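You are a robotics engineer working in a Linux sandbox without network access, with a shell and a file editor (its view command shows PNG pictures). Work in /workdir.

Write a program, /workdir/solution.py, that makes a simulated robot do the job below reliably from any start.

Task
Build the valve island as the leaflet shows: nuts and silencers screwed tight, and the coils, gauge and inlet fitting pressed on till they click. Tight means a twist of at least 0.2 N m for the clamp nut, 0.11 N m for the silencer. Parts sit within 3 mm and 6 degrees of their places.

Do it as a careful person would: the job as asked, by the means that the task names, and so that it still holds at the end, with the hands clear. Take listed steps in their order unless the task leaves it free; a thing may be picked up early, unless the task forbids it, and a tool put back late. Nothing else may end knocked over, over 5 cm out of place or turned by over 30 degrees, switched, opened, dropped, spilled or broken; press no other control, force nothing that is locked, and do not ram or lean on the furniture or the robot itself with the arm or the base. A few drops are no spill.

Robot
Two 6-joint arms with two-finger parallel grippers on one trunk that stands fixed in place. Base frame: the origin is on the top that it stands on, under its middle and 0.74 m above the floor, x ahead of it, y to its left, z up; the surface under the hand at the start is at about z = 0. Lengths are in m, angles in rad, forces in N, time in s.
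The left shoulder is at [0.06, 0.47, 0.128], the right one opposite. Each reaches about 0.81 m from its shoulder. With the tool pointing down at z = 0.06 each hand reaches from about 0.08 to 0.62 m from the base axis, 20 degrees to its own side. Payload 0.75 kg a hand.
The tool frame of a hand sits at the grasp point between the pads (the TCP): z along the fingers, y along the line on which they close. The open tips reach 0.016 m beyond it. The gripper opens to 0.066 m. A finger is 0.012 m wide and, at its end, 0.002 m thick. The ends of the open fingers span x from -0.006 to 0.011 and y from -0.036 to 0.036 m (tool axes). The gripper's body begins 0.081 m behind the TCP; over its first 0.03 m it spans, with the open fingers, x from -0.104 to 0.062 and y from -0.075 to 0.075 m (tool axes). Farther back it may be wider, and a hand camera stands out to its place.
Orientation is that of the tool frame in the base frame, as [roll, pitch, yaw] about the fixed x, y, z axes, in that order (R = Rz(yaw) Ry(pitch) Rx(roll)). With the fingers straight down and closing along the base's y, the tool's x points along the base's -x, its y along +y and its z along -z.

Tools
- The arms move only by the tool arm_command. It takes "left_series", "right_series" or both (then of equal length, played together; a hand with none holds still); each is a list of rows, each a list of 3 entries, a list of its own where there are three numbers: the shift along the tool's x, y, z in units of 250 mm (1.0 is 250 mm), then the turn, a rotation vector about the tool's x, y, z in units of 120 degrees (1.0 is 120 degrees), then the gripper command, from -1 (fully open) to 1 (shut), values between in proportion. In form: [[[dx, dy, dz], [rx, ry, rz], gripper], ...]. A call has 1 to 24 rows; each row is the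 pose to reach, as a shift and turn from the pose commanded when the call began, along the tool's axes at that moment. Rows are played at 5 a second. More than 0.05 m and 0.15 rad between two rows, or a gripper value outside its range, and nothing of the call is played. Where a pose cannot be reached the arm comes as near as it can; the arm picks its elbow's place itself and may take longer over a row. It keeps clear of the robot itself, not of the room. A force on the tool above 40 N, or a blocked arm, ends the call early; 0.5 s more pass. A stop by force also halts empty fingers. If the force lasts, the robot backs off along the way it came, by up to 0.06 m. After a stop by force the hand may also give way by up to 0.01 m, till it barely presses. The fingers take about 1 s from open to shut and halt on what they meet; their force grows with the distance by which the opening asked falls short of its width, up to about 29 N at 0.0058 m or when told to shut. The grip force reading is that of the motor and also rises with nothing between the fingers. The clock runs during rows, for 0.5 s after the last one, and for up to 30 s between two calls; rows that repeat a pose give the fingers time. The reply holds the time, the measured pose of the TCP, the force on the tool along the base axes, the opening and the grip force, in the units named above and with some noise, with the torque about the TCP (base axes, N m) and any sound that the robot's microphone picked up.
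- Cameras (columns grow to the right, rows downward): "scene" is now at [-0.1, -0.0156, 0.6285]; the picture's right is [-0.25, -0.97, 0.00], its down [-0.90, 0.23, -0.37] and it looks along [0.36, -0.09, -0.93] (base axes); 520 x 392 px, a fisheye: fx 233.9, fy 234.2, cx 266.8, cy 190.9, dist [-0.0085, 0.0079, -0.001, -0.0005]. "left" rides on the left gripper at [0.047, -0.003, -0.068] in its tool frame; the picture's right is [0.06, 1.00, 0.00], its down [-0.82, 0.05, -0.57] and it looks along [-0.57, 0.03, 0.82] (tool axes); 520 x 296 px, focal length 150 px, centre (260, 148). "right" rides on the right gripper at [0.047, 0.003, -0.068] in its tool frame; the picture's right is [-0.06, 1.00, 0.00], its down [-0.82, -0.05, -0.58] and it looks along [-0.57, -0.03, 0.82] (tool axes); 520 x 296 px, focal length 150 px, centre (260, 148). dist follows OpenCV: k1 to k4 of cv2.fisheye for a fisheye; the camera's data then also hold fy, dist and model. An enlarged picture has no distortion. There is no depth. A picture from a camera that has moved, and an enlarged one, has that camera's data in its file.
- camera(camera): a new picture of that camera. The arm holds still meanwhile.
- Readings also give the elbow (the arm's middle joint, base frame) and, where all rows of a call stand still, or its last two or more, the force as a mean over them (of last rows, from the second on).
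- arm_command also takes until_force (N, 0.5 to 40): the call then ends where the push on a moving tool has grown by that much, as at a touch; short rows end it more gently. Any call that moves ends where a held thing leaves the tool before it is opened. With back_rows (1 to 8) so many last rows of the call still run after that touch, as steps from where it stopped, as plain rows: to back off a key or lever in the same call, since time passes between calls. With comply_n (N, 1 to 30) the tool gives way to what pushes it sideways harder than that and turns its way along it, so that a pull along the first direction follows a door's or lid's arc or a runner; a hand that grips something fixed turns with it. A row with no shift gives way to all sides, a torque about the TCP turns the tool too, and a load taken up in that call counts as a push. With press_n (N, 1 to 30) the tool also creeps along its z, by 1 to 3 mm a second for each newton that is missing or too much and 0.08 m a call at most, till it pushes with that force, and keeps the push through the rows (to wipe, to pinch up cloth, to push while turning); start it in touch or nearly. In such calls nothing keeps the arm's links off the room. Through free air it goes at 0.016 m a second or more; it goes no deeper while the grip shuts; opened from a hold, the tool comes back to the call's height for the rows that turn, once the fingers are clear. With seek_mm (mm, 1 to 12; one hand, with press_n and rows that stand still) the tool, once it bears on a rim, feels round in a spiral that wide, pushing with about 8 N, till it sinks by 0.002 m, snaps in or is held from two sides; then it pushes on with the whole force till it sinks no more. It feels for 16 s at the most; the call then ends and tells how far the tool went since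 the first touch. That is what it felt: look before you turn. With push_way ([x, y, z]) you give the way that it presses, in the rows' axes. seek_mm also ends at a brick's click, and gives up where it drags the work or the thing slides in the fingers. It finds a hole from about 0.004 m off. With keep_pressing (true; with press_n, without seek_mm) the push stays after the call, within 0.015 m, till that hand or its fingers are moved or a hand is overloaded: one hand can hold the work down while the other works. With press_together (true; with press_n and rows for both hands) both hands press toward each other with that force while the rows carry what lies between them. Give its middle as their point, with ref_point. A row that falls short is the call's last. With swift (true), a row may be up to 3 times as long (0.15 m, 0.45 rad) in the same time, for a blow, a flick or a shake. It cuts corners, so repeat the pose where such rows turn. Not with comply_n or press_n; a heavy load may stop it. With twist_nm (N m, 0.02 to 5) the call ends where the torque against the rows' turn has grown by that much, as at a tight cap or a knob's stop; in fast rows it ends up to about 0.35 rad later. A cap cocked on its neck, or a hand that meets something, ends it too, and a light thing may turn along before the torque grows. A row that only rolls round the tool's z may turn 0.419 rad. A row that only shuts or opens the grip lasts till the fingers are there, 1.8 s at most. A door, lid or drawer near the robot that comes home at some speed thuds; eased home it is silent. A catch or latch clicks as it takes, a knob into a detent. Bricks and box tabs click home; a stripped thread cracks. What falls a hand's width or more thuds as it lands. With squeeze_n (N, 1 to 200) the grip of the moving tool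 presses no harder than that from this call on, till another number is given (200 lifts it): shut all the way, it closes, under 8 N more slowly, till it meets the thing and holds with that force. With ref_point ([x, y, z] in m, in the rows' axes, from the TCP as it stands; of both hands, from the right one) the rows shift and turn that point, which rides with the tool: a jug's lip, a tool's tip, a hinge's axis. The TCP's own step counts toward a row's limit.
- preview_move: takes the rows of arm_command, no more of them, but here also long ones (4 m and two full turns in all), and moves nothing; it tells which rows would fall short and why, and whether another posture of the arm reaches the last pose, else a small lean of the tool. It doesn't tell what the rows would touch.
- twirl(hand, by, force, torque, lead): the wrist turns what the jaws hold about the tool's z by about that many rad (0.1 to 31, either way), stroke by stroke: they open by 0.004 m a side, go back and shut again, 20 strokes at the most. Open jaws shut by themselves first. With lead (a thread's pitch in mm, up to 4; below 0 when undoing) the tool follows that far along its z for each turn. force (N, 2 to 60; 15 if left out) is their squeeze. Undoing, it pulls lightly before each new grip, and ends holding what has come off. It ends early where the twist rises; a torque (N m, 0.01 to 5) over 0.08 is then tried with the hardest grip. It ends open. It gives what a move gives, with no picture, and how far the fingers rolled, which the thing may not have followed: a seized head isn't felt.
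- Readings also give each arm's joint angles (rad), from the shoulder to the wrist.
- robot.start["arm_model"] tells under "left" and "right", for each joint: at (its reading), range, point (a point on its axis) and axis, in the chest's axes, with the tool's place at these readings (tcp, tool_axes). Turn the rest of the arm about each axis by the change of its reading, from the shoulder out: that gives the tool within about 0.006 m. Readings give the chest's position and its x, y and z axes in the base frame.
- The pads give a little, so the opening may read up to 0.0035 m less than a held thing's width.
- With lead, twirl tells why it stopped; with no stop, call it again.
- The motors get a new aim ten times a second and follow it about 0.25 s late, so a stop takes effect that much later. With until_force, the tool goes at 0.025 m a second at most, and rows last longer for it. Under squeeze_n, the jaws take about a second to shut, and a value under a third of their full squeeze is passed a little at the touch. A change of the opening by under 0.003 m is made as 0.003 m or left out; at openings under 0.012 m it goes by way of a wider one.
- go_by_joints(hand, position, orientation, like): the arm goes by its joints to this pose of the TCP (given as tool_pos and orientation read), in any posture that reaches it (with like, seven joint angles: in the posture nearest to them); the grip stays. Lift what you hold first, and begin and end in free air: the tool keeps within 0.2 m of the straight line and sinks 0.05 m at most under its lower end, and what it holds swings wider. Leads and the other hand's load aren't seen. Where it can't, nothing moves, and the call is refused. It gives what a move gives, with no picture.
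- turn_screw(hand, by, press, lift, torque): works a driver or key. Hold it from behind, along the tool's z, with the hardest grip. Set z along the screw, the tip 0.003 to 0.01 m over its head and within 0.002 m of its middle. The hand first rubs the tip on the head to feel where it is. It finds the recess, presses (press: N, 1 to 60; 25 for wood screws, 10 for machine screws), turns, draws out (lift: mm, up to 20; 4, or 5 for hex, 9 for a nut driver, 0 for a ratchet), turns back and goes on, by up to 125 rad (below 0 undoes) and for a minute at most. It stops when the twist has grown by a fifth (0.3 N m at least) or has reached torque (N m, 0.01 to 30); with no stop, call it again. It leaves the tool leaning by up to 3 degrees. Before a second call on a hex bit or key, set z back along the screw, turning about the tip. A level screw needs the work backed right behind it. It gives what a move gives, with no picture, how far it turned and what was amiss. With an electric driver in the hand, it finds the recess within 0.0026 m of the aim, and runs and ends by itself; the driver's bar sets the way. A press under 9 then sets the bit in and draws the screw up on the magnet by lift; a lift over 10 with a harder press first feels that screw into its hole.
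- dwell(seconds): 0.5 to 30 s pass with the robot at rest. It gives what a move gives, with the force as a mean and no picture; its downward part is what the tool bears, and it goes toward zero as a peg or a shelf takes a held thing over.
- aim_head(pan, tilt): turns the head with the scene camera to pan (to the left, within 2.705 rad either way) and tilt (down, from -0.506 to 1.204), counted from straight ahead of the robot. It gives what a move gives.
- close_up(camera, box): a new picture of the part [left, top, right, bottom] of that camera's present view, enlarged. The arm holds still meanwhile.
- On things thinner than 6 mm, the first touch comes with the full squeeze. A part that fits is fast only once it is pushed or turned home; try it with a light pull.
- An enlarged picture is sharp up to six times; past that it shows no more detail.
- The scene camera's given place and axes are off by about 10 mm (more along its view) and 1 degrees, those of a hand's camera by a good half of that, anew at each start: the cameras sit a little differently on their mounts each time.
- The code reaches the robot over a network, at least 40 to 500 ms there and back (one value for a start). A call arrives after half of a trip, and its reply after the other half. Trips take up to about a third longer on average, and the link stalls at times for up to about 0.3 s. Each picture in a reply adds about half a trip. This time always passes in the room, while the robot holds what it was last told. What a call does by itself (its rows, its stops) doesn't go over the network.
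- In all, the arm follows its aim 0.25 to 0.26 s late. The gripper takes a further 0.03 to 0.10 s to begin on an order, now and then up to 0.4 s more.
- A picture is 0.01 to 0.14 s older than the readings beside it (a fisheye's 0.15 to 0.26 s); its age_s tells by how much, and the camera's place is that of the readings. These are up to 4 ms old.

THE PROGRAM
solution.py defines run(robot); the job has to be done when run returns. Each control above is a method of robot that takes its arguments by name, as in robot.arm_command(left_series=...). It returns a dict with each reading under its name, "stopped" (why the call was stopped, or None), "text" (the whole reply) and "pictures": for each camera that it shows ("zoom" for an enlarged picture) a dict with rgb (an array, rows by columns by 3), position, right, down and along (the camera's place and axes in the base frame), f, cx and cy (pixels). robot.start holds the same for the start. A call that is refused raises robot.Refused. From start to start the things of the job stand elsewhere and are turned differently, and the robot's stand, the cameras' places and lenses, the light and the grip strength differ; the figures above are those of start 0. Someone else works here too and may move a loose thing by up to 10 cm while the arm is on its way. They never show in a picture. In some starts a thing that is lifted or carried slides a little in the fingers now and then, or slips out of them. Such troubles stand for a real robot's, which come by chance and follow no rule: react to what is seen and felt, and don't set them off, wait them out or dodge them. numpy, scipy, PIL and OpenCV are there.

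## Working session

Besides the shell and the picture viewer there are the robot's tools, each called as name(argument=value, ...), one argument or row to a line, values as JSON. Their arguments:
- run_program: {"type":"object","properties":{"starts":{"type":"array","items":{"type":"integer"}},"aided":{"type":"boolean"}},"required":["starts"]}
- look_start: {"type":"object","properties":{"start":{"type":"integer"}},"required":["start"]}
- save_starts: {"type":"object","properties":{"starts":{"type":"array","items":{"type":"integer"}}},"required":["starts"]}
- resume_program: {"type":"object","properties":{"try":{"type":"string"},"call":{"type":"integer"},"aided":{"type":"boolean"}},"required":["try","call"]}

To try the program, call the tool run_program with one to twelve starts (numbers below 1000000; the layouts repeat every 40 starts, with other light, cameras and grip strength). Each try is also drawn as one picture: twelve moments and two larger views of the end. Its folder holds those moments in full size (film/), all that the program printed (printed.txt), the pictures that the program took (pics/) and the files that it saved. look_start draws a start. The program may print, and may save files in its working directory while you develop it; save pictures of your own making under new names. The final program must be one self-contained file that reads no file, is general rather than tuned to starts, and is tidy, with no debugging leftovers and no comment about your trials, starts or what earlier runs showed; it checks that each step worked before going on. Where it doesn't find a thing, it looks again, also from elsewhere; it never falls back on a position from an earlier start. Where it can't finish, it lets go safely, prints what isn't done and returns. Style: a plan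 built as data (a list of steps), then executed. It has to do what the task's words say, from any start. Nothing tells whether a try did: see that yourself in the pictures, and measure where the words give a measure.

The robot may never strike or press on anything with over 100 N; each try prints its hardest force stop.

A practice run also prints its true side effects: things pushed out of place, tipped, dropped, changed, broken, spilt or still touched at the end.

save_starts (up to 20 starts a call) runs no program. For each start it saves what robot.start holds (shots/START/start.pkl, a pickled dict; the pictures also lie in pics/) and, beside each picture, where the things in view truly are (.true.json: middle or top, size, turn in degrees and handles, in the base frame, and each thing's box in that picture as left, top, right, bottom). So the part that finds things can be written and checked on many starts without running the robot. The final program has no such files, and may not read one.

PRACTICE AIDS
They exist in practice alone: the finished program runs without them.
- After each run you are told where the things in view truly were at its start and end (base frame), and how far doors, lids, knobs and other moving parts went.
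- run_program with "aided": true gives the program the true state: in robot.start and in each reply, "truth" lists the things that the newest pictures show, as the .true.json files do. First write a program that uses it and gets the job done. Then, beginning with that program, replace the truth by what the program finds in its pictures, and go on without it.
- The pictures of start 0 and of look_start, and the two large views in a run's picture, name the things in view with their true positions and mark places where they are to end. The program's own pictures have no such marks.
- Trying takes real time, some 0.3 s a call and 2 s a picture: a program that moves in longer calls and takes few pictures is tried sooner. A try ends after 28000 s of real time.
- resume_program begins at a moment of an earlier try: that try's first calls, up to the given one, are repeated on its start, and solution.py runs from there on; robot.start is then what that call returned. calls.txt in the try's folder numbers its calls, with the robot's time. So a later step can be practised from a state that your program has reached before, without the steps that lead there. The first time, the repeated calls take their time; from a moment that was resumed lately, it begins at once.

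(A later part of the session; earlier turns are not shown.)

```bash
cd /workdir; cat src/85_worker.py
```

```text
# ---------------------------------------------------------------- handling parts

MOST_TRIES = 14
PITCH = 1.0 * MM
FINGERTIPS = np.array([3.7, 0, 15.6]) * MM
STROKE_END = 2.7        # the last joint turns this far to either side when screwing


def carry_on(actions):
    """Does each action, whatever becomes of the ones before."""
    for action in actions:
        try:
            action()
        except TROUBLES as trouble:
            print(trouble)
            DEV.say("carry_on", trouble if isinstance(trouble, Setback) else "CRASH " + traceback.format_exc())  #dev


class Worker(Observer):
    """Carries out the steps of the plan."""

    def __init__(self, robot):
        super().__init__(robot)
        self.hold = self.current = self.view = None
        self.attempt, self.banned = None, []    # the (arm, tool pose) that is being tried, and those that have failed
        self.last_seen, self.lost = np.array([0.3, 0, 0]), False

    def install(self, step):
        """Brings a part to its seat, by way of new holds where needed; tells whether it is installed."""
        self.banned, self.current = [], self.bench.take_back(step) if step.again else None
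        for _ in range(MOST_TRIES):
            self.attempt = None
            try:
                if self.hold is None:
                    self.fetch(step)
                if self.deliver(step):
                    return True
            except TROUBLES as trouble:
                print(f"{step.part}: {trouble}")
                DEV.say("SETBACK", trouble if isinstance(trouble, Setback) else "CRASH " + traceback.format_exc())  #dev
                self.recover(step)
        return False

    def recover(self, step):
        """Lets go of a part that is fast or has slipped and looks where it is, and lifts the hands off."""
        hold, actions = self.hold, []
        if self.attempt is not None and (hold is None or hold.kept):
            self.banned.append(self.attempt)
        if hold is not None and (hold.part.fast or not hold.kept):
            actions = [self.release, functools.partial(self.review, hold.arm, hold.part, step)]
        carry_on(actions + [functools.partial(self.lift_off, arm) for arm in self.arms])

    def lift_off(self, arm):
        if self.hold is None and arm.opening < 0.005:
            arm.set_grip(0.02)
        if arm.tool[2, 3] < TRAVEL_HEIGHT:
            arm.line(shift(z=0.04) @ arm.tool, 0.3, free=False)

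    def review(self, arm, part, step):
        """Looks at a part that has left the hand at its seat; one that has left it elsewhere counts as lost."""
        arm.set_grip(FULL_OPENING)
        away = norm(part.middle - apply(self.bench.manifold @ step.T, part.kind.centre))
        if away > step.slide * MM + 0.035 or self.sight_loose(arm, part, step) is None:
            raise self.lose(part)

    def lose(self, part):
        self.bench.loose.remove(part)
        self.last_seen, self.lost, self.attempt = part.middle, True, None
        return Setback(f"the {part.kind.name} is not where it was")

    def stand_down(self):
        """Puts a part that is still in a hand back where it was taken up, and moves the hands clear."""
        def put_back():
            if not self.hold.part.fast:
                self.travel(self.hold.arm, self.goal_for(shift(z=0.03) @ self.former_spot().T), self.hold.load)
                self.put_down(self.former_spot())

        carry_on([put_back, self.release] * (self.hold is not None) + [functools.partial(self.park, arm) for arm in self.arms])

    # -- picking up

    def fetch(self, step):
        if self.lost or not any(part.kind is step.kind for part in self.bench.loose):
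            self.lost = False
            self.search(step.kind, self.last_seen)
        rightward = self.bench.manifold[:3, 0]
        parts = sorted((p for p in self.bench.loose if p.kind is step.kind), key=lambda p: (p is not self.current, p.middle @ rightward))
        parts = [part for part in parts if part.fast] or parts
        problem = Setback(f"no {step.part} is to be found")
        for part in parts:
            try:
                hop = plan_hop(self.arms, self.bench, part, step, self.banned)
            except Setback as setback:
                problem = setback
                continue
            self.current, self.last_seen = part, part.middle
            return self.pick(part, *self.approach(part, step, hop))
        for part in parts:
            self.bench.loose.remove(part)
            self.inspect(part.middle * (1, 1, 0))
        raise problem

    def approach(self, part, step, hop):
        """Brings a hand over the part and looks; returns the plan and the tool pose for the grasp."""
        for look in range(4):
            arm, T = self.attempt = hop.arm, part.T @ hop.grasp
            arm.grip = FULL_OPENING
            self.travel(arm, shift(z=LOOK_HEIGHT) @ T)
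            seen = self.sight_loose(arm, part, step)
            if seen is None:
                raise self.lose(part)
            hop = plan_hop(self.arms, self.bench, part, step, self.banned, hop)
            distance, angle = gap(shift(z=LOOK_HEIGHT) @ seen @ hop.grasp, arm.tool)
            if hop.arm is arm and distance < 0.03 and angle < 25 * DEG:
                self.attempt = arm, part.T @ hop.grasp
                return hop, seen @ hop.grasp
            self.banned += [self.attempt] * (look > 0)
        raise Setback(f"no steady view of the {part.kind.name}")

    def pick(self, part, hop, T):
        arm, name = hop.arm, part.kind.name
        arm.grip = Surroundings(self.bench, part).widest(part.T @ hop.grasp, hop.width, (9, 7, 5, 4, 3))
        high, low = shift(z=0.045) @ T, shift(z=0.022) @ T
        arm.run(arm.straight(arm.tool, high) + arm.straight(high, low)[1:], 0.4, hold=1)
        arm.settle(low, across=0.8 * MM, along=3 * MM, yaw=1.5 * DEG, tries=1)
        arm.line(T, 0.2, hold=1)
        DEV.say("at grasp", DEV.mmdeg(inv(T) @ arm.tool), arm.force)  #dev
        if not -1.5 * MM < (arm.tool - T)[2, 3] < 1.2 * MM and arm.force[2] < 12:
            arm.line(T, 0.1, hold=1)
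            DEV.say("at grasp", DEV.mmdeg(inv(T) @ arm.tool), arm.force)  #dev
        if (arm.tool - T)[2, 3] > 3 * MM:
            raise Setback(f"the fingers did not get down beside the {name}")
        held = inv(arm.tool) @ T @ inv(hop.grasp)
        arm.set_grip(0.0)
        DEV.say("gripped", arm.opening / MM, hop.width / MM, self.link.readings[arm.side + "_gripper_force"])  #dev
        if not -4.5 * MM < arm.opening - hop.width < 3.5 * MM:
            arm.set_grip(max(arm.opening, hop.width) + 0.008)
            raise Setback(f"the fingers did not close on the {name}")
        held[1, 3] = inv(hop.grasp)[1, 3]
        self.bench.loose.remove(part)
        self.hold, self.attempt, self.link.sounds = Hold(arm, part, held, hop.width, hop.spot, arm.tool), None, ""

    # -- bringing

    def deliver(self, step):
        """Takes the held part to its seat or to a place for a new hold; tells whether it is installed."""
        hold, spot = self.hold, self.hold.spot
        if spot is not None and spot.final and (hold.part.fast or self.stands_in(spot, step) and self.may_turn(spot, step)):
            seat = self.turn_in_place(spot, step)
        else:
            spot = self.carry(step)
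            seat = self.insert(spot, step) if spot.slide else self.put_down(spot)
        if spot.final:
            getattr(self, step.finish)(spot, step, seat)
            self.confirm(hold.arm, hold.part, step)
        else:
            self.release()
            hold.part.T = hold.part.T if spot.slide else spot.T
        return spot.final

    def goal_for(self, T):
        """The tool pose that gives the held part this pose."""
        return T @ inv(self.hold.T)

    def check_hold(self):
        if not self.hold.kept:
            raise Setback(f"the {self.hold.part.kind.name} has slipped out of the fingers")

    def carry(self, step):
        """Brings the held part over its spot; where it has shifted in the fingers, over one that suits the new hold."""
        hold, arm = self.hold, self.hold.arm
        for _ in range(3):
            spot, before, hold.spot = hold.spot or self.next_spot(step), hold.T, None
            self.attempt = arm, self.goal_for(spot.T)
            self.travel(arm, self.goal_for(shift(z=spot.slide + 0.02) @ spot.T), hold.load)
            self.check_hold()
            self.view = self.look_at_load(spot)
            distance, angle = gap(self.goal_for(spot.T), spot.T @ inv(before))
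            slant = np.arccos(np.clip(-hold.T[2, 2], -1, 1))
            if distance < 6 * MM and angle < 8 * DEG and slant < MOST_SLANT[step.finish if spot.final else None]:
                break
        return spot

    def next_spot(self, step):
        """Where to take the held part; back to where it came from if nothing can be done with this hold."""
        hold = self.hold
        try:
            return plan_hop(self.arms, self.bench, hold.part, step, self.banned, hold=hold).spot
        except Setback:
            self.banned.append((hold.arm, hold.origin))
            return self.former_spot()

    def former_spot(self):
        hold, kind = self.hold, self.hold.part.kind
        T = hold.origin @ hold.T
        return Spot(shift(z=max(kind.lowest(hold.part.T) - kind.lowest(T), 0)) @ T)

    def look_at_load(self, spot):
        hold = self.hold
        view = hold.arm.look(np.vstack([apply(hold.pose, hold.part.kind.corners), ball(spot.T[:3, 3] + EZ * spot.slide, 0.045)]))
        self.sight_held(hold.arm, view, hold)
        return view

    def seat_in(self, view, spot, step):
        """The spot as this picture has it; a part whose turn does not matter keeps the turn that it has."""
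        hold = self.hold
        manifold = self.sight_island(hold.arm, view, spot.T[:3, 3], moved_solids(hold.part.kind.shape.solid, hold.pose))
        seat = manifold @ inv(self.bench.manifold) @ spot.T
        if step.finish == "screw" or not spot.final:
            seat[:3, :3] = swing(hold.pose[:3, 2], seat[:3, 2]) @ hold.pose[:3, :3]
        DEV.say("off", DEV.mmdeg(inv(seat) @ hold.pose))  #dev
        return seat

    def hover(self, seat, height):
        hold, T = self.hold, self.goal_for(shift(z=height) @ seat)
        if abs((hold.arm.tool - T)[2, 3]) > 3 * MM:
            hold.arm.line(T, 0.15, hold=4)
        n = DEV.n  #dev
        yaw = min(0.6 * MM / hold.part.kind.radius, 1.5 * DEG)
        hold.arm.settle(T, hold.T[:3, 3], across=0.65 * MM, along=3 * MM, yaw=yaw, tries=4)
        DEV.say("settled", DEV.n - n, DEV.mmdeg(inv(seat) @ hold.pose))  #dev
        self.check_hold()

    def lower(self, seat, height, stride=2.5 * MM):
        """Lowers the held part by steps toward a height over its seat, until it is borne; returns its height."""
        hold, arm = self.hold, self.hold.arm
        start, way = shift(*(seat - hold.pose)[:2, 3]) @ arm.tool, max(self.height_over(seat) - height, 0)
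        for depth in np.linspace(0, way, int(np.ceil(way / stride)) + 1)[1:]:
            stopped = arm.line(shift(z=-depth) @ start, 0.08, hold=1, free=False)["stopped"]
            lag = (arm.tool - start)[2, 3] + depth
            DEV.say("lowered", lag / MM, DEV.mmdeg(inv(seat) @ hold.pose), arm.force)  #dev
            self.check_hold()
            if stopped or lag > 3.5 * MM or lag > 1.5 * MM and arm.force[2] > 5:
                break
        return self.height_over(seat)

    def height_over(self, seat):
        return (self.hold.pose - seat)[2, 3]

    def push(self, arm, force):
        """Pushes straight down until the force has grown by so much; the push ends with the call."""
        down = arm.aim[:3, :3] @ arm.tool[:3, :3].T @ -EZ
        depths = np.linspace(0, 0.012 + 0.003 * force, 20)[1:]
        if not arm.play([shift(*(down * depth)) @ arm.aim for depth in depths], until_force=force)["stopped"]:
            arm.play([shift(*(-down * depths[-1] * share)) @ arm.aim for share in (0.25, 0.5, 0.75, 1)])
        DEV.say("pushed", force, self.link.readings[arm.side + "_ft_force"], arm.tool[:3, 3] / MM)  #dev

    def feel_in(self):
        arm = self.hold.arm
        arm.play([arm.aim] * 2, press_n=8, seek_mm=4, push_way=(arm.tool[:3, :3].T @ -EZ).tolist())
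        self.push(arm, 1)

    def put_down(self, spot):
        self.hold.arm.line(self.goal_for(shift(z=FALLS[-1] / 2) @ spot.T), 0.15, hold=1, free=False)
        self.lower(spot.T, -6 * MM)
        return spot.T

    def insert(self, spot, step):
        """Sets the held part into its port or onto its pins as far as it slides; returns its seat."""
        hold, view = self.hold, self.view
        for _ in range(3):
            self.hover(self.seat_in(view, spot, step), spot.slide + 6.5 * MM)
            seat = self.seat_in(self.look_at_load(spot), spot, step)
            self.hover(seat, spot.slide + 4 * MM)
            if self.enters(spot, step, seat, 1.1 * MM):
                return seat
            self.feel_in()
            felt = shift(*(hold.pose - seat)[:2, 3]) @ seat
            DEV.say("FELT", DEV.mmdeg(inv(seat) @ hold.pose))  #dev
            if gap(felt, seat)[0] < 4.5 * MM and self.enters(spot, step, felt, 1.8 * MM):
                return felt
            hold.arm.line(self.goal_for(shift(z=spot.slide + 0.018) @ seat), 0.15, hold=2, free=False)
            self.check_hold()
            view = self.look_at_load(spot)
        raise Setback(f"the {step.part} does not go in")

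    def enters(self, spot, step, seat, slack):
        """Lowers the part and tells whether it goes in: by its depth or, where a thread stops it early, by a look."""
        if self.lower(seat, spot.slide - 8 * MM) < spot.slide - 4.5 * MM and not (step.thread and step.in_port):
            return True
        return step.thread > 0 and norm(self.seen_offset(spot, step, seat)[:2]) < slack

    def seen_offset(self, spot, step, seat):
        """How far from its seat a new picture shows the held part."""
        view = self.look_at_load(spot)
        with contextlib.suppress(Setback):
            seat = self.seat_in(view, spot, step)
        return (self.hold.pose - seat)[:3, 3]

    def stands_in(self, spot, step):
        """Whether the held part was taken up from its own port, stud or pins."""
        offset = inv(spot.T) @ self.hold.part.T
        round_part = step.kind.turns > 4
        return (norm(offset[:2, 3]) < 3.5 * MM and offset[2, 2] > np.cos(8 * DEG)
                and offset[2, 3] < spot.slide + (3 if round_part else -4) * MM and (round_part or offset[0, 0] > np.cos(10 * DEG)))

    def may_turn(self, spot, step):
        """Whether the hand has room to give its turn to a part that is in its place."""
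        hold, around = self.hold, Surroundings(self.bench)
        start, end = hold.arm.joints, hold.arm.solve(self.goal_for(spot.T))
        poses = [shift(z=spot.slide / 2) @ hold.arm.tool_at(q) for q in np.linspace(start, end, 12)]
        return step.finish != "press" or all(min(around.finger_room(T, hold.width), around.palm_room(T)) > MM for T in poses)

    def turn_in_place(self, spot, step):
        """Gives its turn to a part that is in its place already; returns its seat."""
        hold = self.hold
        hold.spot, seat = None, hold.arm.drift @ spot.T
        seat[:2, 3] = hold.pose[:2, 3]
        if step.finish == "press":
            self.look_at_load(spot)
            T = self.goal_for(shift(z=self.height_over(seat)) @ seat)
            hold.arm.run([hold.arm.solve(T)], 0.7, hold=1, free=False)
        return seat

    # -- making fast

    def bed(self, spot, step, seat):
        """Lowers the held part until it is borne; returns how high over its seat a look then shows it."""
        self.lower(seat, 3 * MM, 6 * MM)
        self.lower(seat, -6 * MM)
        offset = self.seen_offset(spot, step, seat)
        if norm(offset[:2]) > 3.5 * MM or offset[2] > spot.slide - 2 * MM:
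            raise Setback(f"the {step.part} does not go down to its seat")
        return offset[2]

    def lay(self, spot, step, seat):
        height = self.bed(spot, step, seat)
        for force in (8, 14):
            if height > 3 * MM:
                self.push(self.hold.arm, force)
                height = self.seen_offset(spot, step, seat)[2]
        self.release()

    def press(self, spot, step, seat):
        """Presses the part home in the grip or, if it slides there, with the fingertips on its top."""
        hold, arm = self.hold, self.hold.arm
        self.link.sounds = ""
        self.bed(spot, step, seat)
        hold.part.fast = True
        home = self.clicks(arm, (20, 27)) or self.is_fast()
        self.release()
        if not home:
            top = apply(hold.part.T, 2 * step.kind.centre)
            arm.set_grip(hold.width / 2)
            arm.line(shift(*(top + EZ * 5 * MM - apply(arm.tool, FINGERTIPS))) @ arm.tool, 0.3, hold=2)
            home = self.clicks(arm, (20, 27, 33))
            arm.line(shift(z=0.04) @ arm.tool, 0.3, free=False)
        if not home:
            raise Setback(f"the {step.part} did not click")

    def clicks(self, arm, forces):
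        for force in forces:
            if not self.link.heard_click:
                self.push(arm, force)
        return self.link.heard_click

    def is_fast(self):
        """Tries the held part with a light pull."""
        arm = self.hold.arm
        aim, height = arm.aim, arm.tool[2, 3]
        arm.line(shift(z=0.0065) @ arm.tool, 0.2, hold=1, free=False)
        fast = arm.tool[2, 3] - height < 3 * MM and arm.force[2] < -8 and self.hold.kept
        DEV.say("pulled", (arm.tool[2, 3] - height) / MM, arm.force)  #dev
        arm.play([aim] * 2)
        return fast

    def roll(self, by, sink=0.0, rest=0, **options):
        """Turns the hand about the axis of the held part while it sinks by so much."""
        arm, axis, count = self.hold.arm, shift(*self.hold.T[:2, 3]), int(abs(by) / 0.4) + 1
        aims = [arm.aim @ axis @ spin(by * k / count) @ shift(z=sink * k / count) @ inv(axis) for k in range(1, count + 1)]
        return arm.play(aims + aims[-1:] * rest, **options)

    def screw(self, spot, step, seat):
        """Turns the part stroke by stroke, with the hand following the thread down, until it is tight."""
        hold, arm, part = self.hold, self.hold.arm, self.hold.part
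        axis, margin = apply(hold.pose, EZ * inv(hold.T)[2, 3]), 0.13
        lowest = seat[2, 3] + spot.slide * step.in_port + FINGERTIPS[2] + 6 * MM
        for _ in range(20):
            start = arm.joints[5]
            by = min(STROKE_END - start, 2 * np.pi * step.turns - part.turned)
            stopped = self.roll(by, PITCH * by / (2 * np.pi), twist_nm=step.torque)["stopped"]
            part.turned += arm.joints[5] - start
            axis[2] = max(axis[2] - PITCH * (arm.joints[5] - start) / (2 * np.pi), lowest)
            self.log("turned", part.turned, seat)  #dev
            self.check_hold()
            if not part.fast and (by > 1.5 or stopped):
                if not self.is_fast():
                    raise Setback(f"the thread of the {step.part} has not caught")
                part.fast = True
            if part.turned > 2 * np.pi * (step.turns - 0.1) or stopped and self.tighten(step.torque + margin, seat):
                return self.release()
            margin = max(margin - 0.015 * bool(stopped), 0.07)
            self.regrip(axis, firmly=bool(stopped))
            self.log("back", part.turned, seat)  #dev
        raise Setback(f"the {step.part} does not get tight")

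    def regrip(self, axis, firmly):
        """Opens, turns back and takes hold at a point of the part's axis; for a firm twist, with the middle of the pads."""
        hold, arm = self.hold, self.hold.arm
        arm.set_grip(hold.width + 0.012)
        hold.T[:2, 3] = 0
        arm.play([shift(*(0.7 * (axis - arm.tool[:3, 3]))) @ arm.aim])
        self.roll((-1.5 if firmly else -STROKE_END) - arm.joints[5])
        if firmly:
            hold.T[0, 3] = 2.5 * MM
            arm.settle(shift(*(axis - apply(arm.tool, EX * 2.5 * MM))) @ arm.tool, across=0.8 * MM, along=1.5 * MM, yaw=1, tries=2)
        arm.set_grip(0.0)
        self.check_hold()

    def log(self, tag, turned, seat):  #dev
        arm = self.hold.arm; r = self.link.readings  #dev
        DEV.say(tag, turned, (arm.tool - seat)[:3, 3] / MM, "j6", arm.joints[5], "lag", (arm.joints_of(arm.aim) - arm.joints)[5] * 1e3, "tq", float(np.dot(r[arm.side + "_wrist_torque"], arm.read[:3, 2])), r[arm.side + "_ft_force"], arm.opening / MM)  #dev

    def tighten(self, torque, seat):
        """Turns on in small steps; tells whether the twist reaches a torque before the stroke ends or the fingers slide."""
        hold, arm, twists = self.hold, self.hold.arm, [0.0] * 3
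        start = hold.pose
        while len(twists) < 33 and arm.joints[5] < 2.95 and norm((hold.pose - start)[:2, 3]) < 2.5 * MM:
            self.roll(0.035, rest=1)
            twists.append(arm.twist)
            self.log("tighten", 0, seat)  #dev
            if np.mean(twists[-3:]) > torque:
                return True
            if len(twists) > 8 and max(twists[-6:]) < 0.1:
                break
        return False

    def release(self):
        """Lets go and lifts the hand off."""
        hold, arm = self.hold, self.hold.arm
        hold.part.T, self.hold = hold.pose, None
        opening = Surroundings(self.bench).widest(arm.tool, hold.width, (6, 4, 3, 2))
        self.bench.loose.append(hold.part)
        arm.set_grip(opening)
        arm.line(shift(z=0.055) @ arm.tool, 0.3, free=False)

    def confirm(self, arm, part, step):
        """Looks whether the part sits at its place, and books it as installed if so."""
        kind, seat = part.kind, self.bench.manifold @ step.T
        self.review(arm, part, step)
        offset = inv(seat) @ kind.nearest(part.T, seat)
        DEV.say("RESULT", step.part, DEV.mmdeg(shift(*-kind.centre) @ offset @ shift(*kind.centre)), DEV.true(part.kind.name, part.middle))  #dev
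        error, slack = apply(offset, kind.centre) - kind.centre, 1 if step.finish == "lay" else 2
        angle = np.arccos(min(offset[2, 2], 1)) if step.thread else norm(rotvec(offset))
        if norm(error[:2]) > slack * 3 * MM or abs(error[2]) > slack * 3 * MM or angle > slack * 6 * DEG:
            raise Setback(f"the {step.part} does not sit at its place")
        self.bench.loose.remove(part)
        self.bench.installed.append(Part(kind, step.T))
```

```bash
cd /workdir; cat src/70_planning.py; cat src/30_parts.py
```

```text
# ---------------------------------------------------------------- choosing holds and ways

LOOK_HEIGHT, TRAVEL_HEIGHT = 0.06, 0.12
REGRASP_COST = 6.0
MOST_SLANT = {"lay": 38 * DEG, "press": 12 * DEG, "screw": 5 * DEG, None: np.pi}
HAND_CAMERA = pose(np.c_[EY, (-0.82, 0, -0.57), (-0.57, 0, 0.82)], (0.047, 0, -0.068))
TO_CAMERA = unit(HAND_CAMERA[:3, 3] - EZ * 0.012)       # from between the fingertips
LANDMARKS = cuboid(np.linspace(-0.155, 0.155, 17), (-0.034, 0, 0.034), (0,))
FALLS = np.array([3, 9, 16]) * MM       # how far a part that sits badly in the hand may be let fall
FOOT_STEPS = ((0.112, 0.06), (0.1, 0.09), (0.08, 0.12), (0.06, 0.15), (0.03, 0.3))    # radius and height round a shoulder
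HAND_POINTS = np.vstack([hand_corners(0.05), cuboid((-25, 28), (-50, -25, 0, 25, 50), (-78, -104)) * MM])


class Grasps:
    """All tool poses, in the frame of a part, in which the hand can hold it."""

    def __init__(self, kind):
        rows = []
        for point, axis, width, depth, cost, slants in kind.holds:
            zero = -EZ if abs(axis[2]) < 0.5 else EX
            for y, angle in itertools.product((axis, -axis), slants):
                z = rot(axis * angle) @ zero
                R = np.c_[np.cross(y, z), y, z]
                T = pose(R, point - R @ (0.003 * (z[2] > -0.99), 0, depth))
                if distance_to(PALM_SOLIDS, apply(inv(T), kind.corners)).min() > 0.005:
                    rows.append((T, width, cost))
        self.T, self.width, self.cost = (np.array(column) for column in zip(*rows))

    def turned(self, U):
        other = copy.copy(self)
        other.T = U @ self.T
        return other

    def plus(self, hold):
        """These grasps and the present hold, which comes once for each fall."""
        other = copy.copy(self)
        other.T = np.concatenate([self.T, [inv(hold.T) @ shift(z=-fall) for fall in FALLS]])
        other.width, other.cost = np.r_[self.width, [hold.width] * len(FALLS)], np.r_[self.cost, (FALLS / FALLS[0] - 1) ** 2]
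        return other

    @property
    def slant(self):
        return np.arccos(np.clip(-self.T[:, 2, 2], -1, 1))


GRASPS = {kind: Grasps(kind) for kind in KINDS.values()}


@dataclass(eq=False)
class Spot:
    """A pose for a part, on the bench or, where it slides into place, on the manifold."""
    T: np.ndarray
    slide: float = 0.0
    final: bool = False
    landmarks: np.ndarray = None    # points of the manifold by which a camera finds it


@dataclass
class Hop:
    """One pick and place."""
    arm: Arm
    grasp: np.ndarray
    width: float
    spot: Spot
    cost: float


@dataclass
class Hold:
    """A part in a hand, with its pose in the tool's frame and the spot that it is bound for."""
    arm: Arm
    part: Part
    T: np.ndarray
    width: float
    spot: Spot
    origin: np.ndarray      # the tool's pose when it took hold

    @property
    def load(self):
        return apply(self.T, self.part.kind.corners)

    @property
    def pose(self):
        return self.arm.tool @ self.T

    @property
    def kept(self):
        return abs(self.arm.opening - self.width) < 4.5 * MM


class Surroundings:
    """What a hand must keep clear of."""

    def __init__(self, bench, without=None):
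        self.bench, self.without = bench, without
        self.cloud = bench.cloud(without)
        self.tree = cKDTree(self.cloud)
        self.solids = np.concatenate([moved_solids(s.solid, T) for s, T in bench.members(without)])
        self.tall = np.concatenate([bench.leaflet.solid, ROBOT.solid])

    def finger_room(self, T, opening):
        """How much room the fingers have; their tips may come close to what is under them."""
        tips = apply(T, hand_corners(opening)[np.r_[0:4, 12:16]])
        if min(tips[:, 2].min(), distance_to(self.solids, tips).min()) < 0:
            return -1.0
        near = self.cloud[self.tree.query_ball_point(apply(T, (0, 0, -0.03)), 0.085)]
        local = apply(inv(shift(z=2.5 * MM) @ T), near)
        return distance_to(finger_solids(opening), local).min() if len(near) else 1.0

    def palm_room(self, T):
        near = self.cloud[self.tree.query_ball_point(apply(T, (0, 0, -0.13)), 0.14)]
        lowest = apply(T, hand_corners(0)[24:])[:, 2].min()
        return min(lowest, distance_to(PALM_SOLIDS, apply(inv(T), near)).min() if len(near) else 1.0)

    def arm_room(self, arm, T):
        _, _, elbow, wrist = forward(arm.shoulder, inverse(arm.shoulder, T), True)
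        return distance_to(self.tall, np.linspace(wrist, elbow, 6)).min() - 0.04

    def crowding(self, arm, T, opening, lenient=False):
        """The cost of coming down to a pose with the fingers open so far."""
        own = own_room(np.array([forward(arm.shoulder, arm.solve(shift(z=z) @ T)) for z in (0, LOOK_HEIGHT / 2)])).min()
        if not own > -0.008 * lenient:
            return np.inf
        fingers = self.finger_room(T, min(opening, FULL_OPENING))
        if fingers < (0.3 if lenient else 1) * MM:
            return np.inf
        body = min(self.palm_room(T), self.palm_room(shift(z=LOOK_HEIGHT) @ T), self.arm_room(arm, T))
        if body < (0 if lenient else 0.004):
            return np.inf
        return 4 * ramp(own, 0.03, -0.008) + 1.5 * ramp(body, 0.015, 0.004) + 1.0 * ramp(fingers, 0.004, 0.001)

    def widest(self, T, width, margins):
        """The widest opening, of those with these margins (mm) to either side, for which there is room."""
        openings = [min(width + 2 * margin * MM, FULL_OPENING) for margin in margins]
        return next((o for o in openings if self.finger_room(T, o) > 2.5 * MM), openings[-1])

    def free_poses(self, kind):
        """Poses in which a part may be put down for a new hold; the first spots suit both arms."""
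        flat = cKDTree(self.cloud[self.cloud[:, 2] < 0.2, :2])
        grid = cuboid(np.arange(0.09, 0.52, 0.01), np.arange(-0.36, 0.37, 0.01), (0,))
        far = np.max([np.linalg.norm((grid - shoulder)[:, :2], axis=1) for shoulder in SHOULDERS.values()], 0)
        merit, spots = np.minimum(flat.query(grid[:, :2])[0], kind.radius + 0.04) - 0.03 * far, []
        for limit in (0.56, 0.56, 0.58, 0.58, 0.6, 0.63, 1, 1, 1):
            at = grid[(merit - (far > limit)).argmax()]
            merit[np.linalg.norm(grid - at, axis=1) < 0.05] = -1
            for down, yaw in itertools.product(kind.rests[:3], np.arange(12) * 30 * DEG):
                T = kind.resting(down, yaw, at)
                if flat.query(apply(T, kind.cloud[::5])[:, :2])[0].min() > 0.012:
                    spots.append(T)
        return spots


def own_room(T):
    """How far a hand at these poses stays from the robot's own feet and trunk."""
    points = HAND_POINTS @ T[..., :3, :3].swapaxes(-1, -2) + T[..., None, :3, 3]
    radius = np.hypot(points[..., 0] - SHOULDERS["left"][0], np.abs(points[..., 1]) - SHOULDERS["left"][1])
    feet = np.min([np.maximum(radius - width, points[..., 2] - top) for width, top in FOOT_STEPS], 0)
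    trunk = np.hypot(points[..., 0] - np.minimum(0.028 - 0.39 * points[..., 2], 0.01), points[..., 1]) - 0.037
    return np.minimum(feet, trunk).min(-1)


def blindness(T, spot):
    """For tool poses at a spot on the manifold, how poor the camera's view of that place is."""
    local = np.einsum("nji,nmj->nmi", T[:, :3, :3], spot.landmarks - EZ * spot.slide - T[:, None, :3, 3])
    x, y, z = np.moveaxis(apply(inv(HAND_CAMERA), local), -1, 0)
    in_sight = (np.abs(x) < 1.6 * z) & (y > -0.95 * z) & (y < 0.33 * np.abs(x) - 0.15 * z)
    share = np.average(in_sight, 1, 1 / (0.04 + np.linalg.norm(spot.landmarks - spot.T[:3, 3], axis=1)) ** 2)
    slope = np.arccos(np.clip(T[:, 2, :3] @ TO_CAMERA, -1, 1))
    return 4 * ramp(slope, 0.55, 1.4) + 2.5 * ramp(share, 0.5, 0.1)


def reach_costs(arms, grasps, spot, finish=None):
    """For each arm and grasp, how awkward it is to hold the part at a spot, apart from the things around it."""
    T = spot.T @ grasps.T
    lean, roll = np.arccos(np.clip(-T[:, 2, 2], -1, 1)), np.abs(T[:, 2, 1])
    lowest = (T[:, 2, :3] @ hand_corners(0).T).min(1) + T[:, 2, 3] - roll * grasps.width / 2
    use = (lean < 62 * DEG) & (roll < 0.3) & (lowest > 0) & (grasps.slant <= MOST_SLANT[finish])
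    T, lean, roll, costs = T[use], lean[use], roll[use], np.full((len(arms), len(use)), np.inf, np.float32)
    plain = 1.2 * lean ** 2 + 0.6 * lean + 3 * roll + grasps.cost[use] / 2 + (blindness(T, spot) if spot.slide else 0)
    for row, arm in zip(costs, arms):
        row[use] = arm.effort(np.array([T, shift(z=spot.slide + 0.04) @ T])).max(0) + plain
        if finish == "screw":
            row[use] += 0.4 * np.abs(np.nan_to_num(arm.solve(T)[:, 5]) + 2)
    return costs.ravel()


class Routes:
    """The cheapest ways on to a seat for each hold; of the spots the first are seats, the rest way stations."""

    def __init__(self, costs, seats):
        self.useful = np.flatnonzero(np.isfinite(costs).any(0))
        self.seats, table = seats, costs[:, self.useful].T.copy()
        self.levels = [(table[:, :seats].min(1), table[:, :seats].argmin(1), None)]
        stations = table[:, seats:]
        for _ in range(3 if stations.size else 0):
            onward = stations + self.levels[-1][0][:, None]
            via = stations + onward.min(0) + REGRASP_COST
            self.levels.append((via.min(1), seats + via.argmin(1), onward.argmin(0)))
        self.to_go = np.full(costs.shape[1], np.inf)
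        self.to_go[self.useful] = np.min([level[0] for level in self.levels], 0)

    def chain(self, hold):
        """The (spot, hold) pairs at which the part is put down and taken up again on the way."""
        row, pairs = np.searchsorted(self.useful, hold), []
        depth = np.argmin([level[0][row] for level in self.levels])
        for _, spots, next_rows in self.levels[depth::-1]:
            spot = spots[row]
            pairs.append((spot, self.useful[row]))
            if next_rows is not None:
                row = next_rows[spot - self.seats]
                pairs.append((spot, self.useful[row]))
        return pairs


def grasps_for(part, hold):
    """The part's grasps, with those of a round part turned to suit the way it lies or is held."""
    roll = 0.0
    if part.kind.shape.rolls and hold is not None:
        closing, fingers = inv(hold.T)[:2, 1:3].T
        roll = np.arctan2(closing[1], closing[0]) + np.pi * (closing[0] * fingers[1] < closing[1] * fingers[0])
    elif part.kind.shape.rolls and abs(part.T[2, 2]) < 0.98:
        roll = np.arctan2(part.T[2, 0], -part.T[2, 1])
    grasps = GRASPS[part.kind].turned(spin(roll))
    return (grasps if hold is None else grasps.plus(hold)), roll


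def plan_hop(arms, bench, part, step, banned=(), earlier=None, hold=None):
    """The first pick and place on the best way that takes a part, which may be in a hand already, to its seat."""
    (grasps, roll), around, seat = grasps_for(part, hold), Surroundings(bench, part), bench.manifold @ step.T
    count, here, landmarks = len(grasps.T), Spot(part.T), apply(bench.manifold, LANDMARKS)
    spots = [Spot(seat @ S, step.slide * MM, True, landmarks) for S in part.kind.symmetries]
    seats, costs = len(spots), np.array([reach_costs(arms, grasps, spot, step.finish) for spot in spots])
    picks, checked, favoured = reach_costs(arms, grasps, here), set(), np.zeros(len(arms) * count, bool)
    if earlier is not None:
        alike = np.einsum("nij,ij->n", grasps.T[:, :3, :3], earlier.grasp[:3, :3]) > 2.9
        favoured = np.concatenate([alike & (arm is earlier.arm) for arm in arms])
        picks += 2.5 * ~favoured
    if hold is not None:
        present = (arms.index(hold.arm) + 1) * count - 1 - np.arange(len(FALLS))
        picks[:], picks[present] = np.inf, 0
        checked.update((None, column) for column in present)

    def surcharge(index, column):
        """What obstacles and earlier mishaps add to the cost of a hold at a spot; it is charged once."""
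        if (index, column) in checked:
            return 0.0
        checked.add((index, column))
        arm, k = arms[column // count], column % count
        T = (here if index is None else spots[index]).T @ grasps.T[k]
        refused = sum(who is arm and gap(T, U)[0] < 0.02 and gap(T, U)[1] < 20 * DEG for who, U in banned)
        opening = grasps.width[k] + (3 if index is not None and index < seats else 6) * MM
        return 5 * refused + around.crowding(arm, T, opening, index is None and favoured[column])

    routes, direct = Routes(costs, seats), not part.fast
    while True:
        column = (picks + routes.to_go).argmin()
        total = picks[column] + routes.to_go[column]
        if direct and total > REGRASP_COST:
            stations = [Spot(T @ spin(-roll)) for T in around.free_poses(part.kind)]
            stations += [Spot(seat @ spin(k * 15 * DEG), step.slide * MM, False, landmarks) for k in range(24 * step.in_port)]
            spots, direct = spots + stations, False
            costs = np.vstack([costs] + [reach_costs(arms, grasps, s) + 1.5 * (s.slide == 0) for s in stations])
            routes = Routes(costs, seats)
        elif not np.isfinite(total):
            raise Setback(f"no hand can bring the {part.kind.name} to its place")
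        elif (None, column) not in checked:
            picks[column] += surcharge(None, column)
        else:
            chain = routes.chain(column)
            extras = [surcharge(*pair) for pair in chain]
            if sum(extras) < 0.3:
                arm, k = divmod(column, count)
                DEV.say("hop", part.kind.name, arms[arm].side, "cost", total, "legs", len(chain) // 2 + 1, "slant", grasps.slant[k] / DEG, "checked", len(checked), DEV.mmdeg(part.T), "->", DEV.mmdeg(spots[chain[0][0]].T))  #dev
                return Hop(arms[arm], grasps.T[k], grasps.width[k], spots[chain[0][0]], total)
            for pair, extra in zip(chain, extras):
                costs[pair] += extra
            routes = Routes(costs, seats)


def safe_way(arm, bench, goal, load):
    """Joint readings that lead up, across and down to a pose; load holds points that ride with the tool."""
    points = np.vstack([hand_corners(FULL_OPENING), load])

    def raised(T):
        T = shift(z=max(0.0, TRAVEL_HEIGHT - apply(T, points)[:, 2].min())) @ T
        for _ in range(25):
            outward = unit((T[:3, 3] - arm.shoulder) * (1, 1, 0))
            if np.isnan(arm.solve(T)).any() or arm.solve(T)[2] < 0.45:
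                T = pose(rot(np.cross(outward, EZ) * 3 * DEG) @ T[:3, :3], T[:3, 3] + EZ * MM)
            elif distance_to(bench.leaflet.solid, apply(T, points)).min() < 0.012:
                T = shift(*(0.01 * EZ - 0.012 * outward)) @ T
            else:
                break
        return T

    start = arm.tool
    if norm((start - goal)[:2, 3]) < 0.015 and gap(start, goal)[1] < 12 * DEG:
        return arm.straight(start, goal)
    up, down = raised(start), raised(goal)
    a, b = arm.solve(up), arm.solve(down)
    count = int(max(np.abs(b - a).max() / 0.3, gap(up, down)[0] / 0.085)) + 1
    across = [arm.solve(raised(arm.tool_at(a + (b - a) * k / count))) for k in range(1, count + 1)]
    if np.isnan(across).any():
        raise Setback(f"there is no way there for the {arm.side} arm")
    return arm.straight(start, up) + across + (arm.straight(down, goal) if gap(down, goal)[0] > MM else [])

# ---------------------------------------------------------------- the things of the job
# The manifold's frame: x to the right as seen from its label, y to the rear, origin on its top face.

STATIONS = (-60, -20, 20, 60)
STUDS = ((-92, -14), (92, -14))
REAR_PORTS = ((-138, 18), (138, 18))
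FRONT_PORTS = ((-138, -19), (138, -19))
HOLDER_HOLES = ((-75, 4.9), (-25, 4.9), (25, 4.15), (75, 4.15))
MANIFOLD_TOP, RACK_TOP, HOLDER_TOP = 32, 14, 18


def manifold_shape():
    s = Shape(4).box((311.4, 69.3), -26, 0, STEEL).box((348, 70), -MANIFOLD_TOP, -26, BLACK)
    s.edge[s.edge[:, 2] < -MM, 12] = 0      # its lower edges lie in shadow
    for rear, front, stud in zip(REAR_PORTS, FRONT_PORTS, STUDS):
        s.disc(5.5, 0, STEEL, rear).disc(4.7, 0, STEEL, front).round(2.8, 0, 61, STEEL, stud)
    for x in STATIONS:
        for y in (-10, 0, 10):
            s.disc(2.5, 0, BLACK, (x, y))
        for y in (-21, 21):
            s.round(2.9, 0, 16.5, STEEL, (x, y), rims=(True, False)).round(2.9, 16.5, 18, STEEL, (x, y), 2.2, (False, True))
    return s


def holder_shape():
    s = Shape(4).box((196, 36.4), -HOLDER_TOP, 0, BLACK)
    for x, radius in HOLDER_HOLES:
        s.disc(radius, 0, BLACK, (x, 0))
    return with_tabs(s, 29, -HOLDER_TOP)


def rack_shape():
    return with_tabs(Shape(4).box((178, 42), -RACK_TOP, 0, BLACK), 32, -RACK_TOP)


def with_tabs(shape, y, z):
    for side in (-1, 1):
        shape.box((22, 22), z, z + 3, STEEL, (0, side * y)).round(5, z + 3, z + 7, STEEL, (0, side * y))
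    return shape


def valve_shape(paint):
    return (Shape(2.5).box((23.5, 57), 0, 31.9, paint).round(4.4, 32, 53.4, BRASS, (0, 15), rims=(True, False))
            .round(4.4, 53.4, 55, BRASS, (0, 15), tip=3, rims=(False, True)))


def plate_shape(size, height, paint, holes, step):
    s = Shape(step).box(size, 0, height, paint)
    for at, radius in holes:
        s.disc(radius, height, BLACK, at).disc(radius, 0, BLACK, at, -EZ)
    return s


def seal_shape():
    holes = [((0, y), 2.7) for y in (-10, 0, 10)] + [((0, y), 3.4) for y in (-21, 21)]
    return plate_shape((24, 56), 6, GREEN, holes, 2.2)


def bar_shape():
    s = plate_shape((207.4, 17.7), 10, STEEL, [((x, 0), 3.75) for x, _ in STUDS], 2.2)
    s.edge[np.abs(s.edge[:, 3]) < 0.999, 12] *= 3       # only its ends and holes tell where it is along its length
    return s


def coil_shape():
    return (Shape().box((22.3, 22.3), 0, 25.2, BLACK).round(7.6, 25.2, 25.8, STEEL, rims=(False, True))
            .disc(4.7, 25.8, BLACK).disc(4.8, 0, BLACK, up=-EZ))


def nut_shape():
    return (Shape().round(8, 0, 5, BRASS, rims=(True, False)).polygon(12, 13, 5, 15, BRASS)
            .disc(3.25, 15, BLACK).disc(3.25, 0, BLACK, up=-EZ))


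def gauge_shape():
    return (Shape(rolls=True).round(3.8, 0, 12, STEEL, rims=(True, False)).round(6.6, 12, 20.7, BRASS, rims=(True, False))
            .round(16, 20.7, 35.1, BLACK).round(14.15, 35.1, 36.1, STEEL, rims=(False, True)).disc(1.55, 36.8, BLACK))


def fitting_shape():
    return (Shape(1.5, rolls=True).round(3.85, 0, 11, STEEL, rims=(True, False)).polygon(6, 8.5, 11, 19.4, STEEL)
            .round(7.16, 19.4, 29.5, STEEL, rims=(False, False)).round(7.3, 29.5, 33.2, BLUE).disc(4, 33.2, BLACK))


def silencer_shape():
    return (Shape(1.8, rolls=True).round(3.95, 0, 2.8, BRASS, rims=(True, False))
            .round(4.6, 2.8, 8, BRASS, rims=(False, False)).polygon(6, 11, 8, 16, BRASS)
            .round(9, 16, 44.1, SINTER, rims=(False, False)).round(9, 44.1, 47.5, SINTER, tip=7, rims=(False, True))
            .disc(9.1, 16, SINTER))


def pinches(points, axes, width, depths, cost=0.0, slants=range(0, 360, 15)):
    """Ways to hold a part: a point of it between the pads, the closing axis, the width, the point's z in the tool."""
    return [(np.array(point) * MM, axis, width * MM, depth * MM, cost + 0.1 * i + 0.25 * k, np.multiply(slants, DEG))
            for i, point in enumerate(points) for axis in axes for k, depth in enumerate(depths)]


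@dataclass(eq=False)
class Kind:
    """A sort of part. Its frame has z up as it is installed, and the origin under its middle."""
    name: str
    shape: Shape
    paint: int          # the colour by which it is first noticed
    rests: list         # directions of its own that may point down when it lies still; the usual one first
    holds: list
    turns: int = 1      # it looks the same after this share of a turn about z
    flips: bool = False  # it is the same upside down
    dial: bool = False  # its needle, which points along x, tells how it is turned
    eyelets: tuple = ()  # the holes of a long part

    def __post_init__(self):
        self.cloud = self.shape.cloud
        self.corners = self.cloud[ConvexHull(self.cloud).vertices]
        self.centre = EZ * self.cloud[:, 2].max() / 2
        self.radius = np.linalg.norm(self.corners - self.centre, axis=1).max()
        self.area = self.shape.skin[self.shape.skin[:, 7] == self.paint, 6].sum() / 6
        flips = [np.eye(4)] + [pose(rot(EX * np.pi), 2 * self.centre)] * self.flips
        self.symmetries = [spin(2 * np.pi * k / self.turns) @ F for F in flips for k in range(1 if self.dial else self.turns)]

    def resting(self, down, yaw, spot):
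        """Its pose when it rests with that direction down and its middle over the spot."""
        down = unit(np.asarray(down, float))
        R = rot(EZ * yaw) @ (rot(EX * np.pi) if down[2] > 0.999 else swing(down, -EZ))
        height = ((self.corners - self.centre) @ down).max()
        return pose(R, np.asarray(spot) + EZ * height - R @ self.centre)

    def lowest(self, T):
        """The height of what it rests on; the corners of a hexagon on a round body do not count."""
        return apply(T, self.corners)[:, 2].min() + 1.2 * MM * (self.turns == 6 and abs(T[2, 2]) < 0.5)

    def nearest(self, T, to):
        """Of the poses that look like T, the one turned least from another."""
        return max((T @ S for S in self.symmetries), key=lambda U: np.trace(U[:3, :3].T @ to[:3, :3]))


ALL_ROUND, ABOUT_X = circle(12)[:6], circle(24)[[0, 1, -1]]
VALVE_RESTS = [-EZ, EX, -EX, EY, -EY, (0, -0.49, 0.87)]
VALVE_HOLDS = (pinches([(0, y, 22) for y in (0, 7, -7, 14)], [EX], 24, (4, 11))
               + pinches([(0, 0, 22)], [EY], 58, (4, 11), 1.5) + pinches([(0, -12, 16)], [EZ], 32, (7, 11), 1.0))
KINDS = {k.name: k for k in (
    Kind("blue valve", valve_shape(BLUE), BLUE, VALVE_RESTS, VALVE_HOLDS),
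    Kind("red valve", valve_shape(RED), RED, VALVE_RESTS, VALVE_HOLDS),
    Kind("silver valve", valve_shape(STEEL), STEEL, VALVE_RESTS, VALVE_HOLDS),
    Kind("seal plate", seal_shape(), GREEN, [-EZ, EX],
         pinches([(0, y, 3) for y in (0, 8, -8, 15, -15)], [EX], 24, (13.2, 14.5)) + pinches([(0, 0, 3)], [EY], 56, (13.2,), 1.5)
         + pinches([(0, 0, 3)], [EZ], 6, (7,), 1.0), 2, True),
    Kind("clamp bar", bar_shape(), STEEL, [-EZ, EY],
         pinches([(x, 0, 5) for x in (0, 12, -12)], [EY], 18, (12.6, 14))
         + pinches([(x, 0, 5) for x in (38, -38)], [EY], 18, (12.6, 14), 1.5) + pinches([(0, 0, 5)], [EZ], 10, (9,), 1.0),
         2, True, eyelets=tuple((x * MM, 0, 5 * MM) for x, _ in STUDS)),
    Kind("clamp nut", nut_shape(), BRASS, [-EZ, EZ, circle(12, np.pi / 12)[0]],
         pinches([(0, 0, 10)], circle(12, np.pi / 12)[:6], 25.1, (11.5, 13)), 12),
    Kind("coil", coil_shape(), BLACK, [-EZ, EZ, EX], pinches([(0, 0, 17), (0, 0, 9)], [EX, EY], 22.5, (7.5, 11)), 4),
    Kind("silencer", silencer_shape(), SINTER, [EY, EZ],
         pinches([(0, 0, 33), (0, 0, 24)], ALL_ROUND, 18, (4, 8, 11)) + pinches([(0, 0, 12)], ABOUT_X, 20, (9, 11), 2)
         + pinches([(0, 0, 33), (0, 0, 24)], ABOUT_X[1:], 18, (11,), 1) + pinches([(0, 0, 1.5)], [EX], 9, (9,), 4)
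         + pinches([(0, 0, 23.7)], [EZ], 47.5, (11,), 6), 6),
    Kind("gauge", gauge_shape(), BLACK, [-EZ, EZ, EY, (0, 0.85, -0.52)],
         pinches([(0, 0, 28)], ALL_ROUND, 32, (6, 10)) + pinches([(0, 0, 28)], circle(36)[:18], 32, (11, 14), 0.3, [0])
         + pinches([(0, 0, 18)], [EZ], 36, (11,), 6), 24, dial=True),
    Kind("inlet fitting", fitting_shape(), BLUE, [EY, -EZ, EZ],
         pinches([(0, 0, 26)], ALL_ROUND, 14, (7, 10, 12)) + pinches([(0, 0, 26)], ABOUT_X[1:], 14, (12,), 1)
         + pinches([(0, 0, 26)], circle(24)[:12], 14, (9, 12), 0.2, [0])
         + pinches([(0, 0, 4)], [EX], 7.8, (10.5,), 4) + pinches([(0, 0, 16.6)], [EZ], 33, (11.5,), 6), 6),
)}
MANIFOLD, HOLDER, RACK = manifold_shape(), holder_shape(), rack_shape()


@dataclass(eq=False)
class Part:
    """One real part and where it is believed to be."""
    kind: Kind
    T: np.ndarray
    score: float = 1.0
    fast: bool = False      # it is fast on the manifold, so that it cannot be lifted
    turned: float = 0.0     # how far it has been screwed on

    @property
    def middle(self):
        return apply(self.T, self.kind.centre)


@dataclass(frozen=True)
class Step:
    """A part to install: its seat on the manifold (mm), the way it slides to it, and how it is made fast."""
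    part: str
    seat: tuple
    slide: float
    finish: str = "lay"     # "lay", "press" or "screw"
    yaw: float = 0.0
    torque: float = 0.0     # the least twist that counts as tight
    thread: float = 0.0     # the share of the slide that it has to be screwed
    in_port: bool = False   # it can stand in its port while the hand takes a new hold
    turns: float = np.inf   # it is screwed on no farther than this for now
    again: bool = False     # it is on its seat from an earlier step

    @property
    def kind(self):
        return KINDS[self.part]

    @property
    def T(self):
        return shift(*np.multiply(self.seat, MM)) @ spin(self.yaw * DEG)


LEFT_NUT, RIGHT_NUT = (Step("clamp nut", (*stud, 48), 13, "screw", torque=0.2, thread=6.5) for stud in STUDS)
PLAN = (
    [Step("silencer", (*port, -8), 8, "screw", torque=0.11, thread=7, in_port=True) for port in REAR_PORTS]
    + [Step("seal plate", (x, 0, 0), 18) for x in STATIONS]
    + [Step(f"{colour} valve", (x, 0, 6), 12) for colour, x in zip(("blue", "red", "blue", "silver"), STATIONS)]
    + [Step("clamp bar", (0, -14, 38), 23)]
    + [replace(LEFT_NUT, turns=5.3), RIGHT_NUT, replace(LEFT_NUT, again=True)]     # one tight nut alone would tilt the bar
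    + [Step("coil", (x, 15, 38), 23, "press") for x in STATIONS]
    + [Step("gauge", (*FRONT_PORTS[0], -12), 12, "press", yaw=225, in_port=True),
       Step("inlet fitting", (*FRONT_PORTS[1], -11), 11, "press", yaw=90)]
)
```

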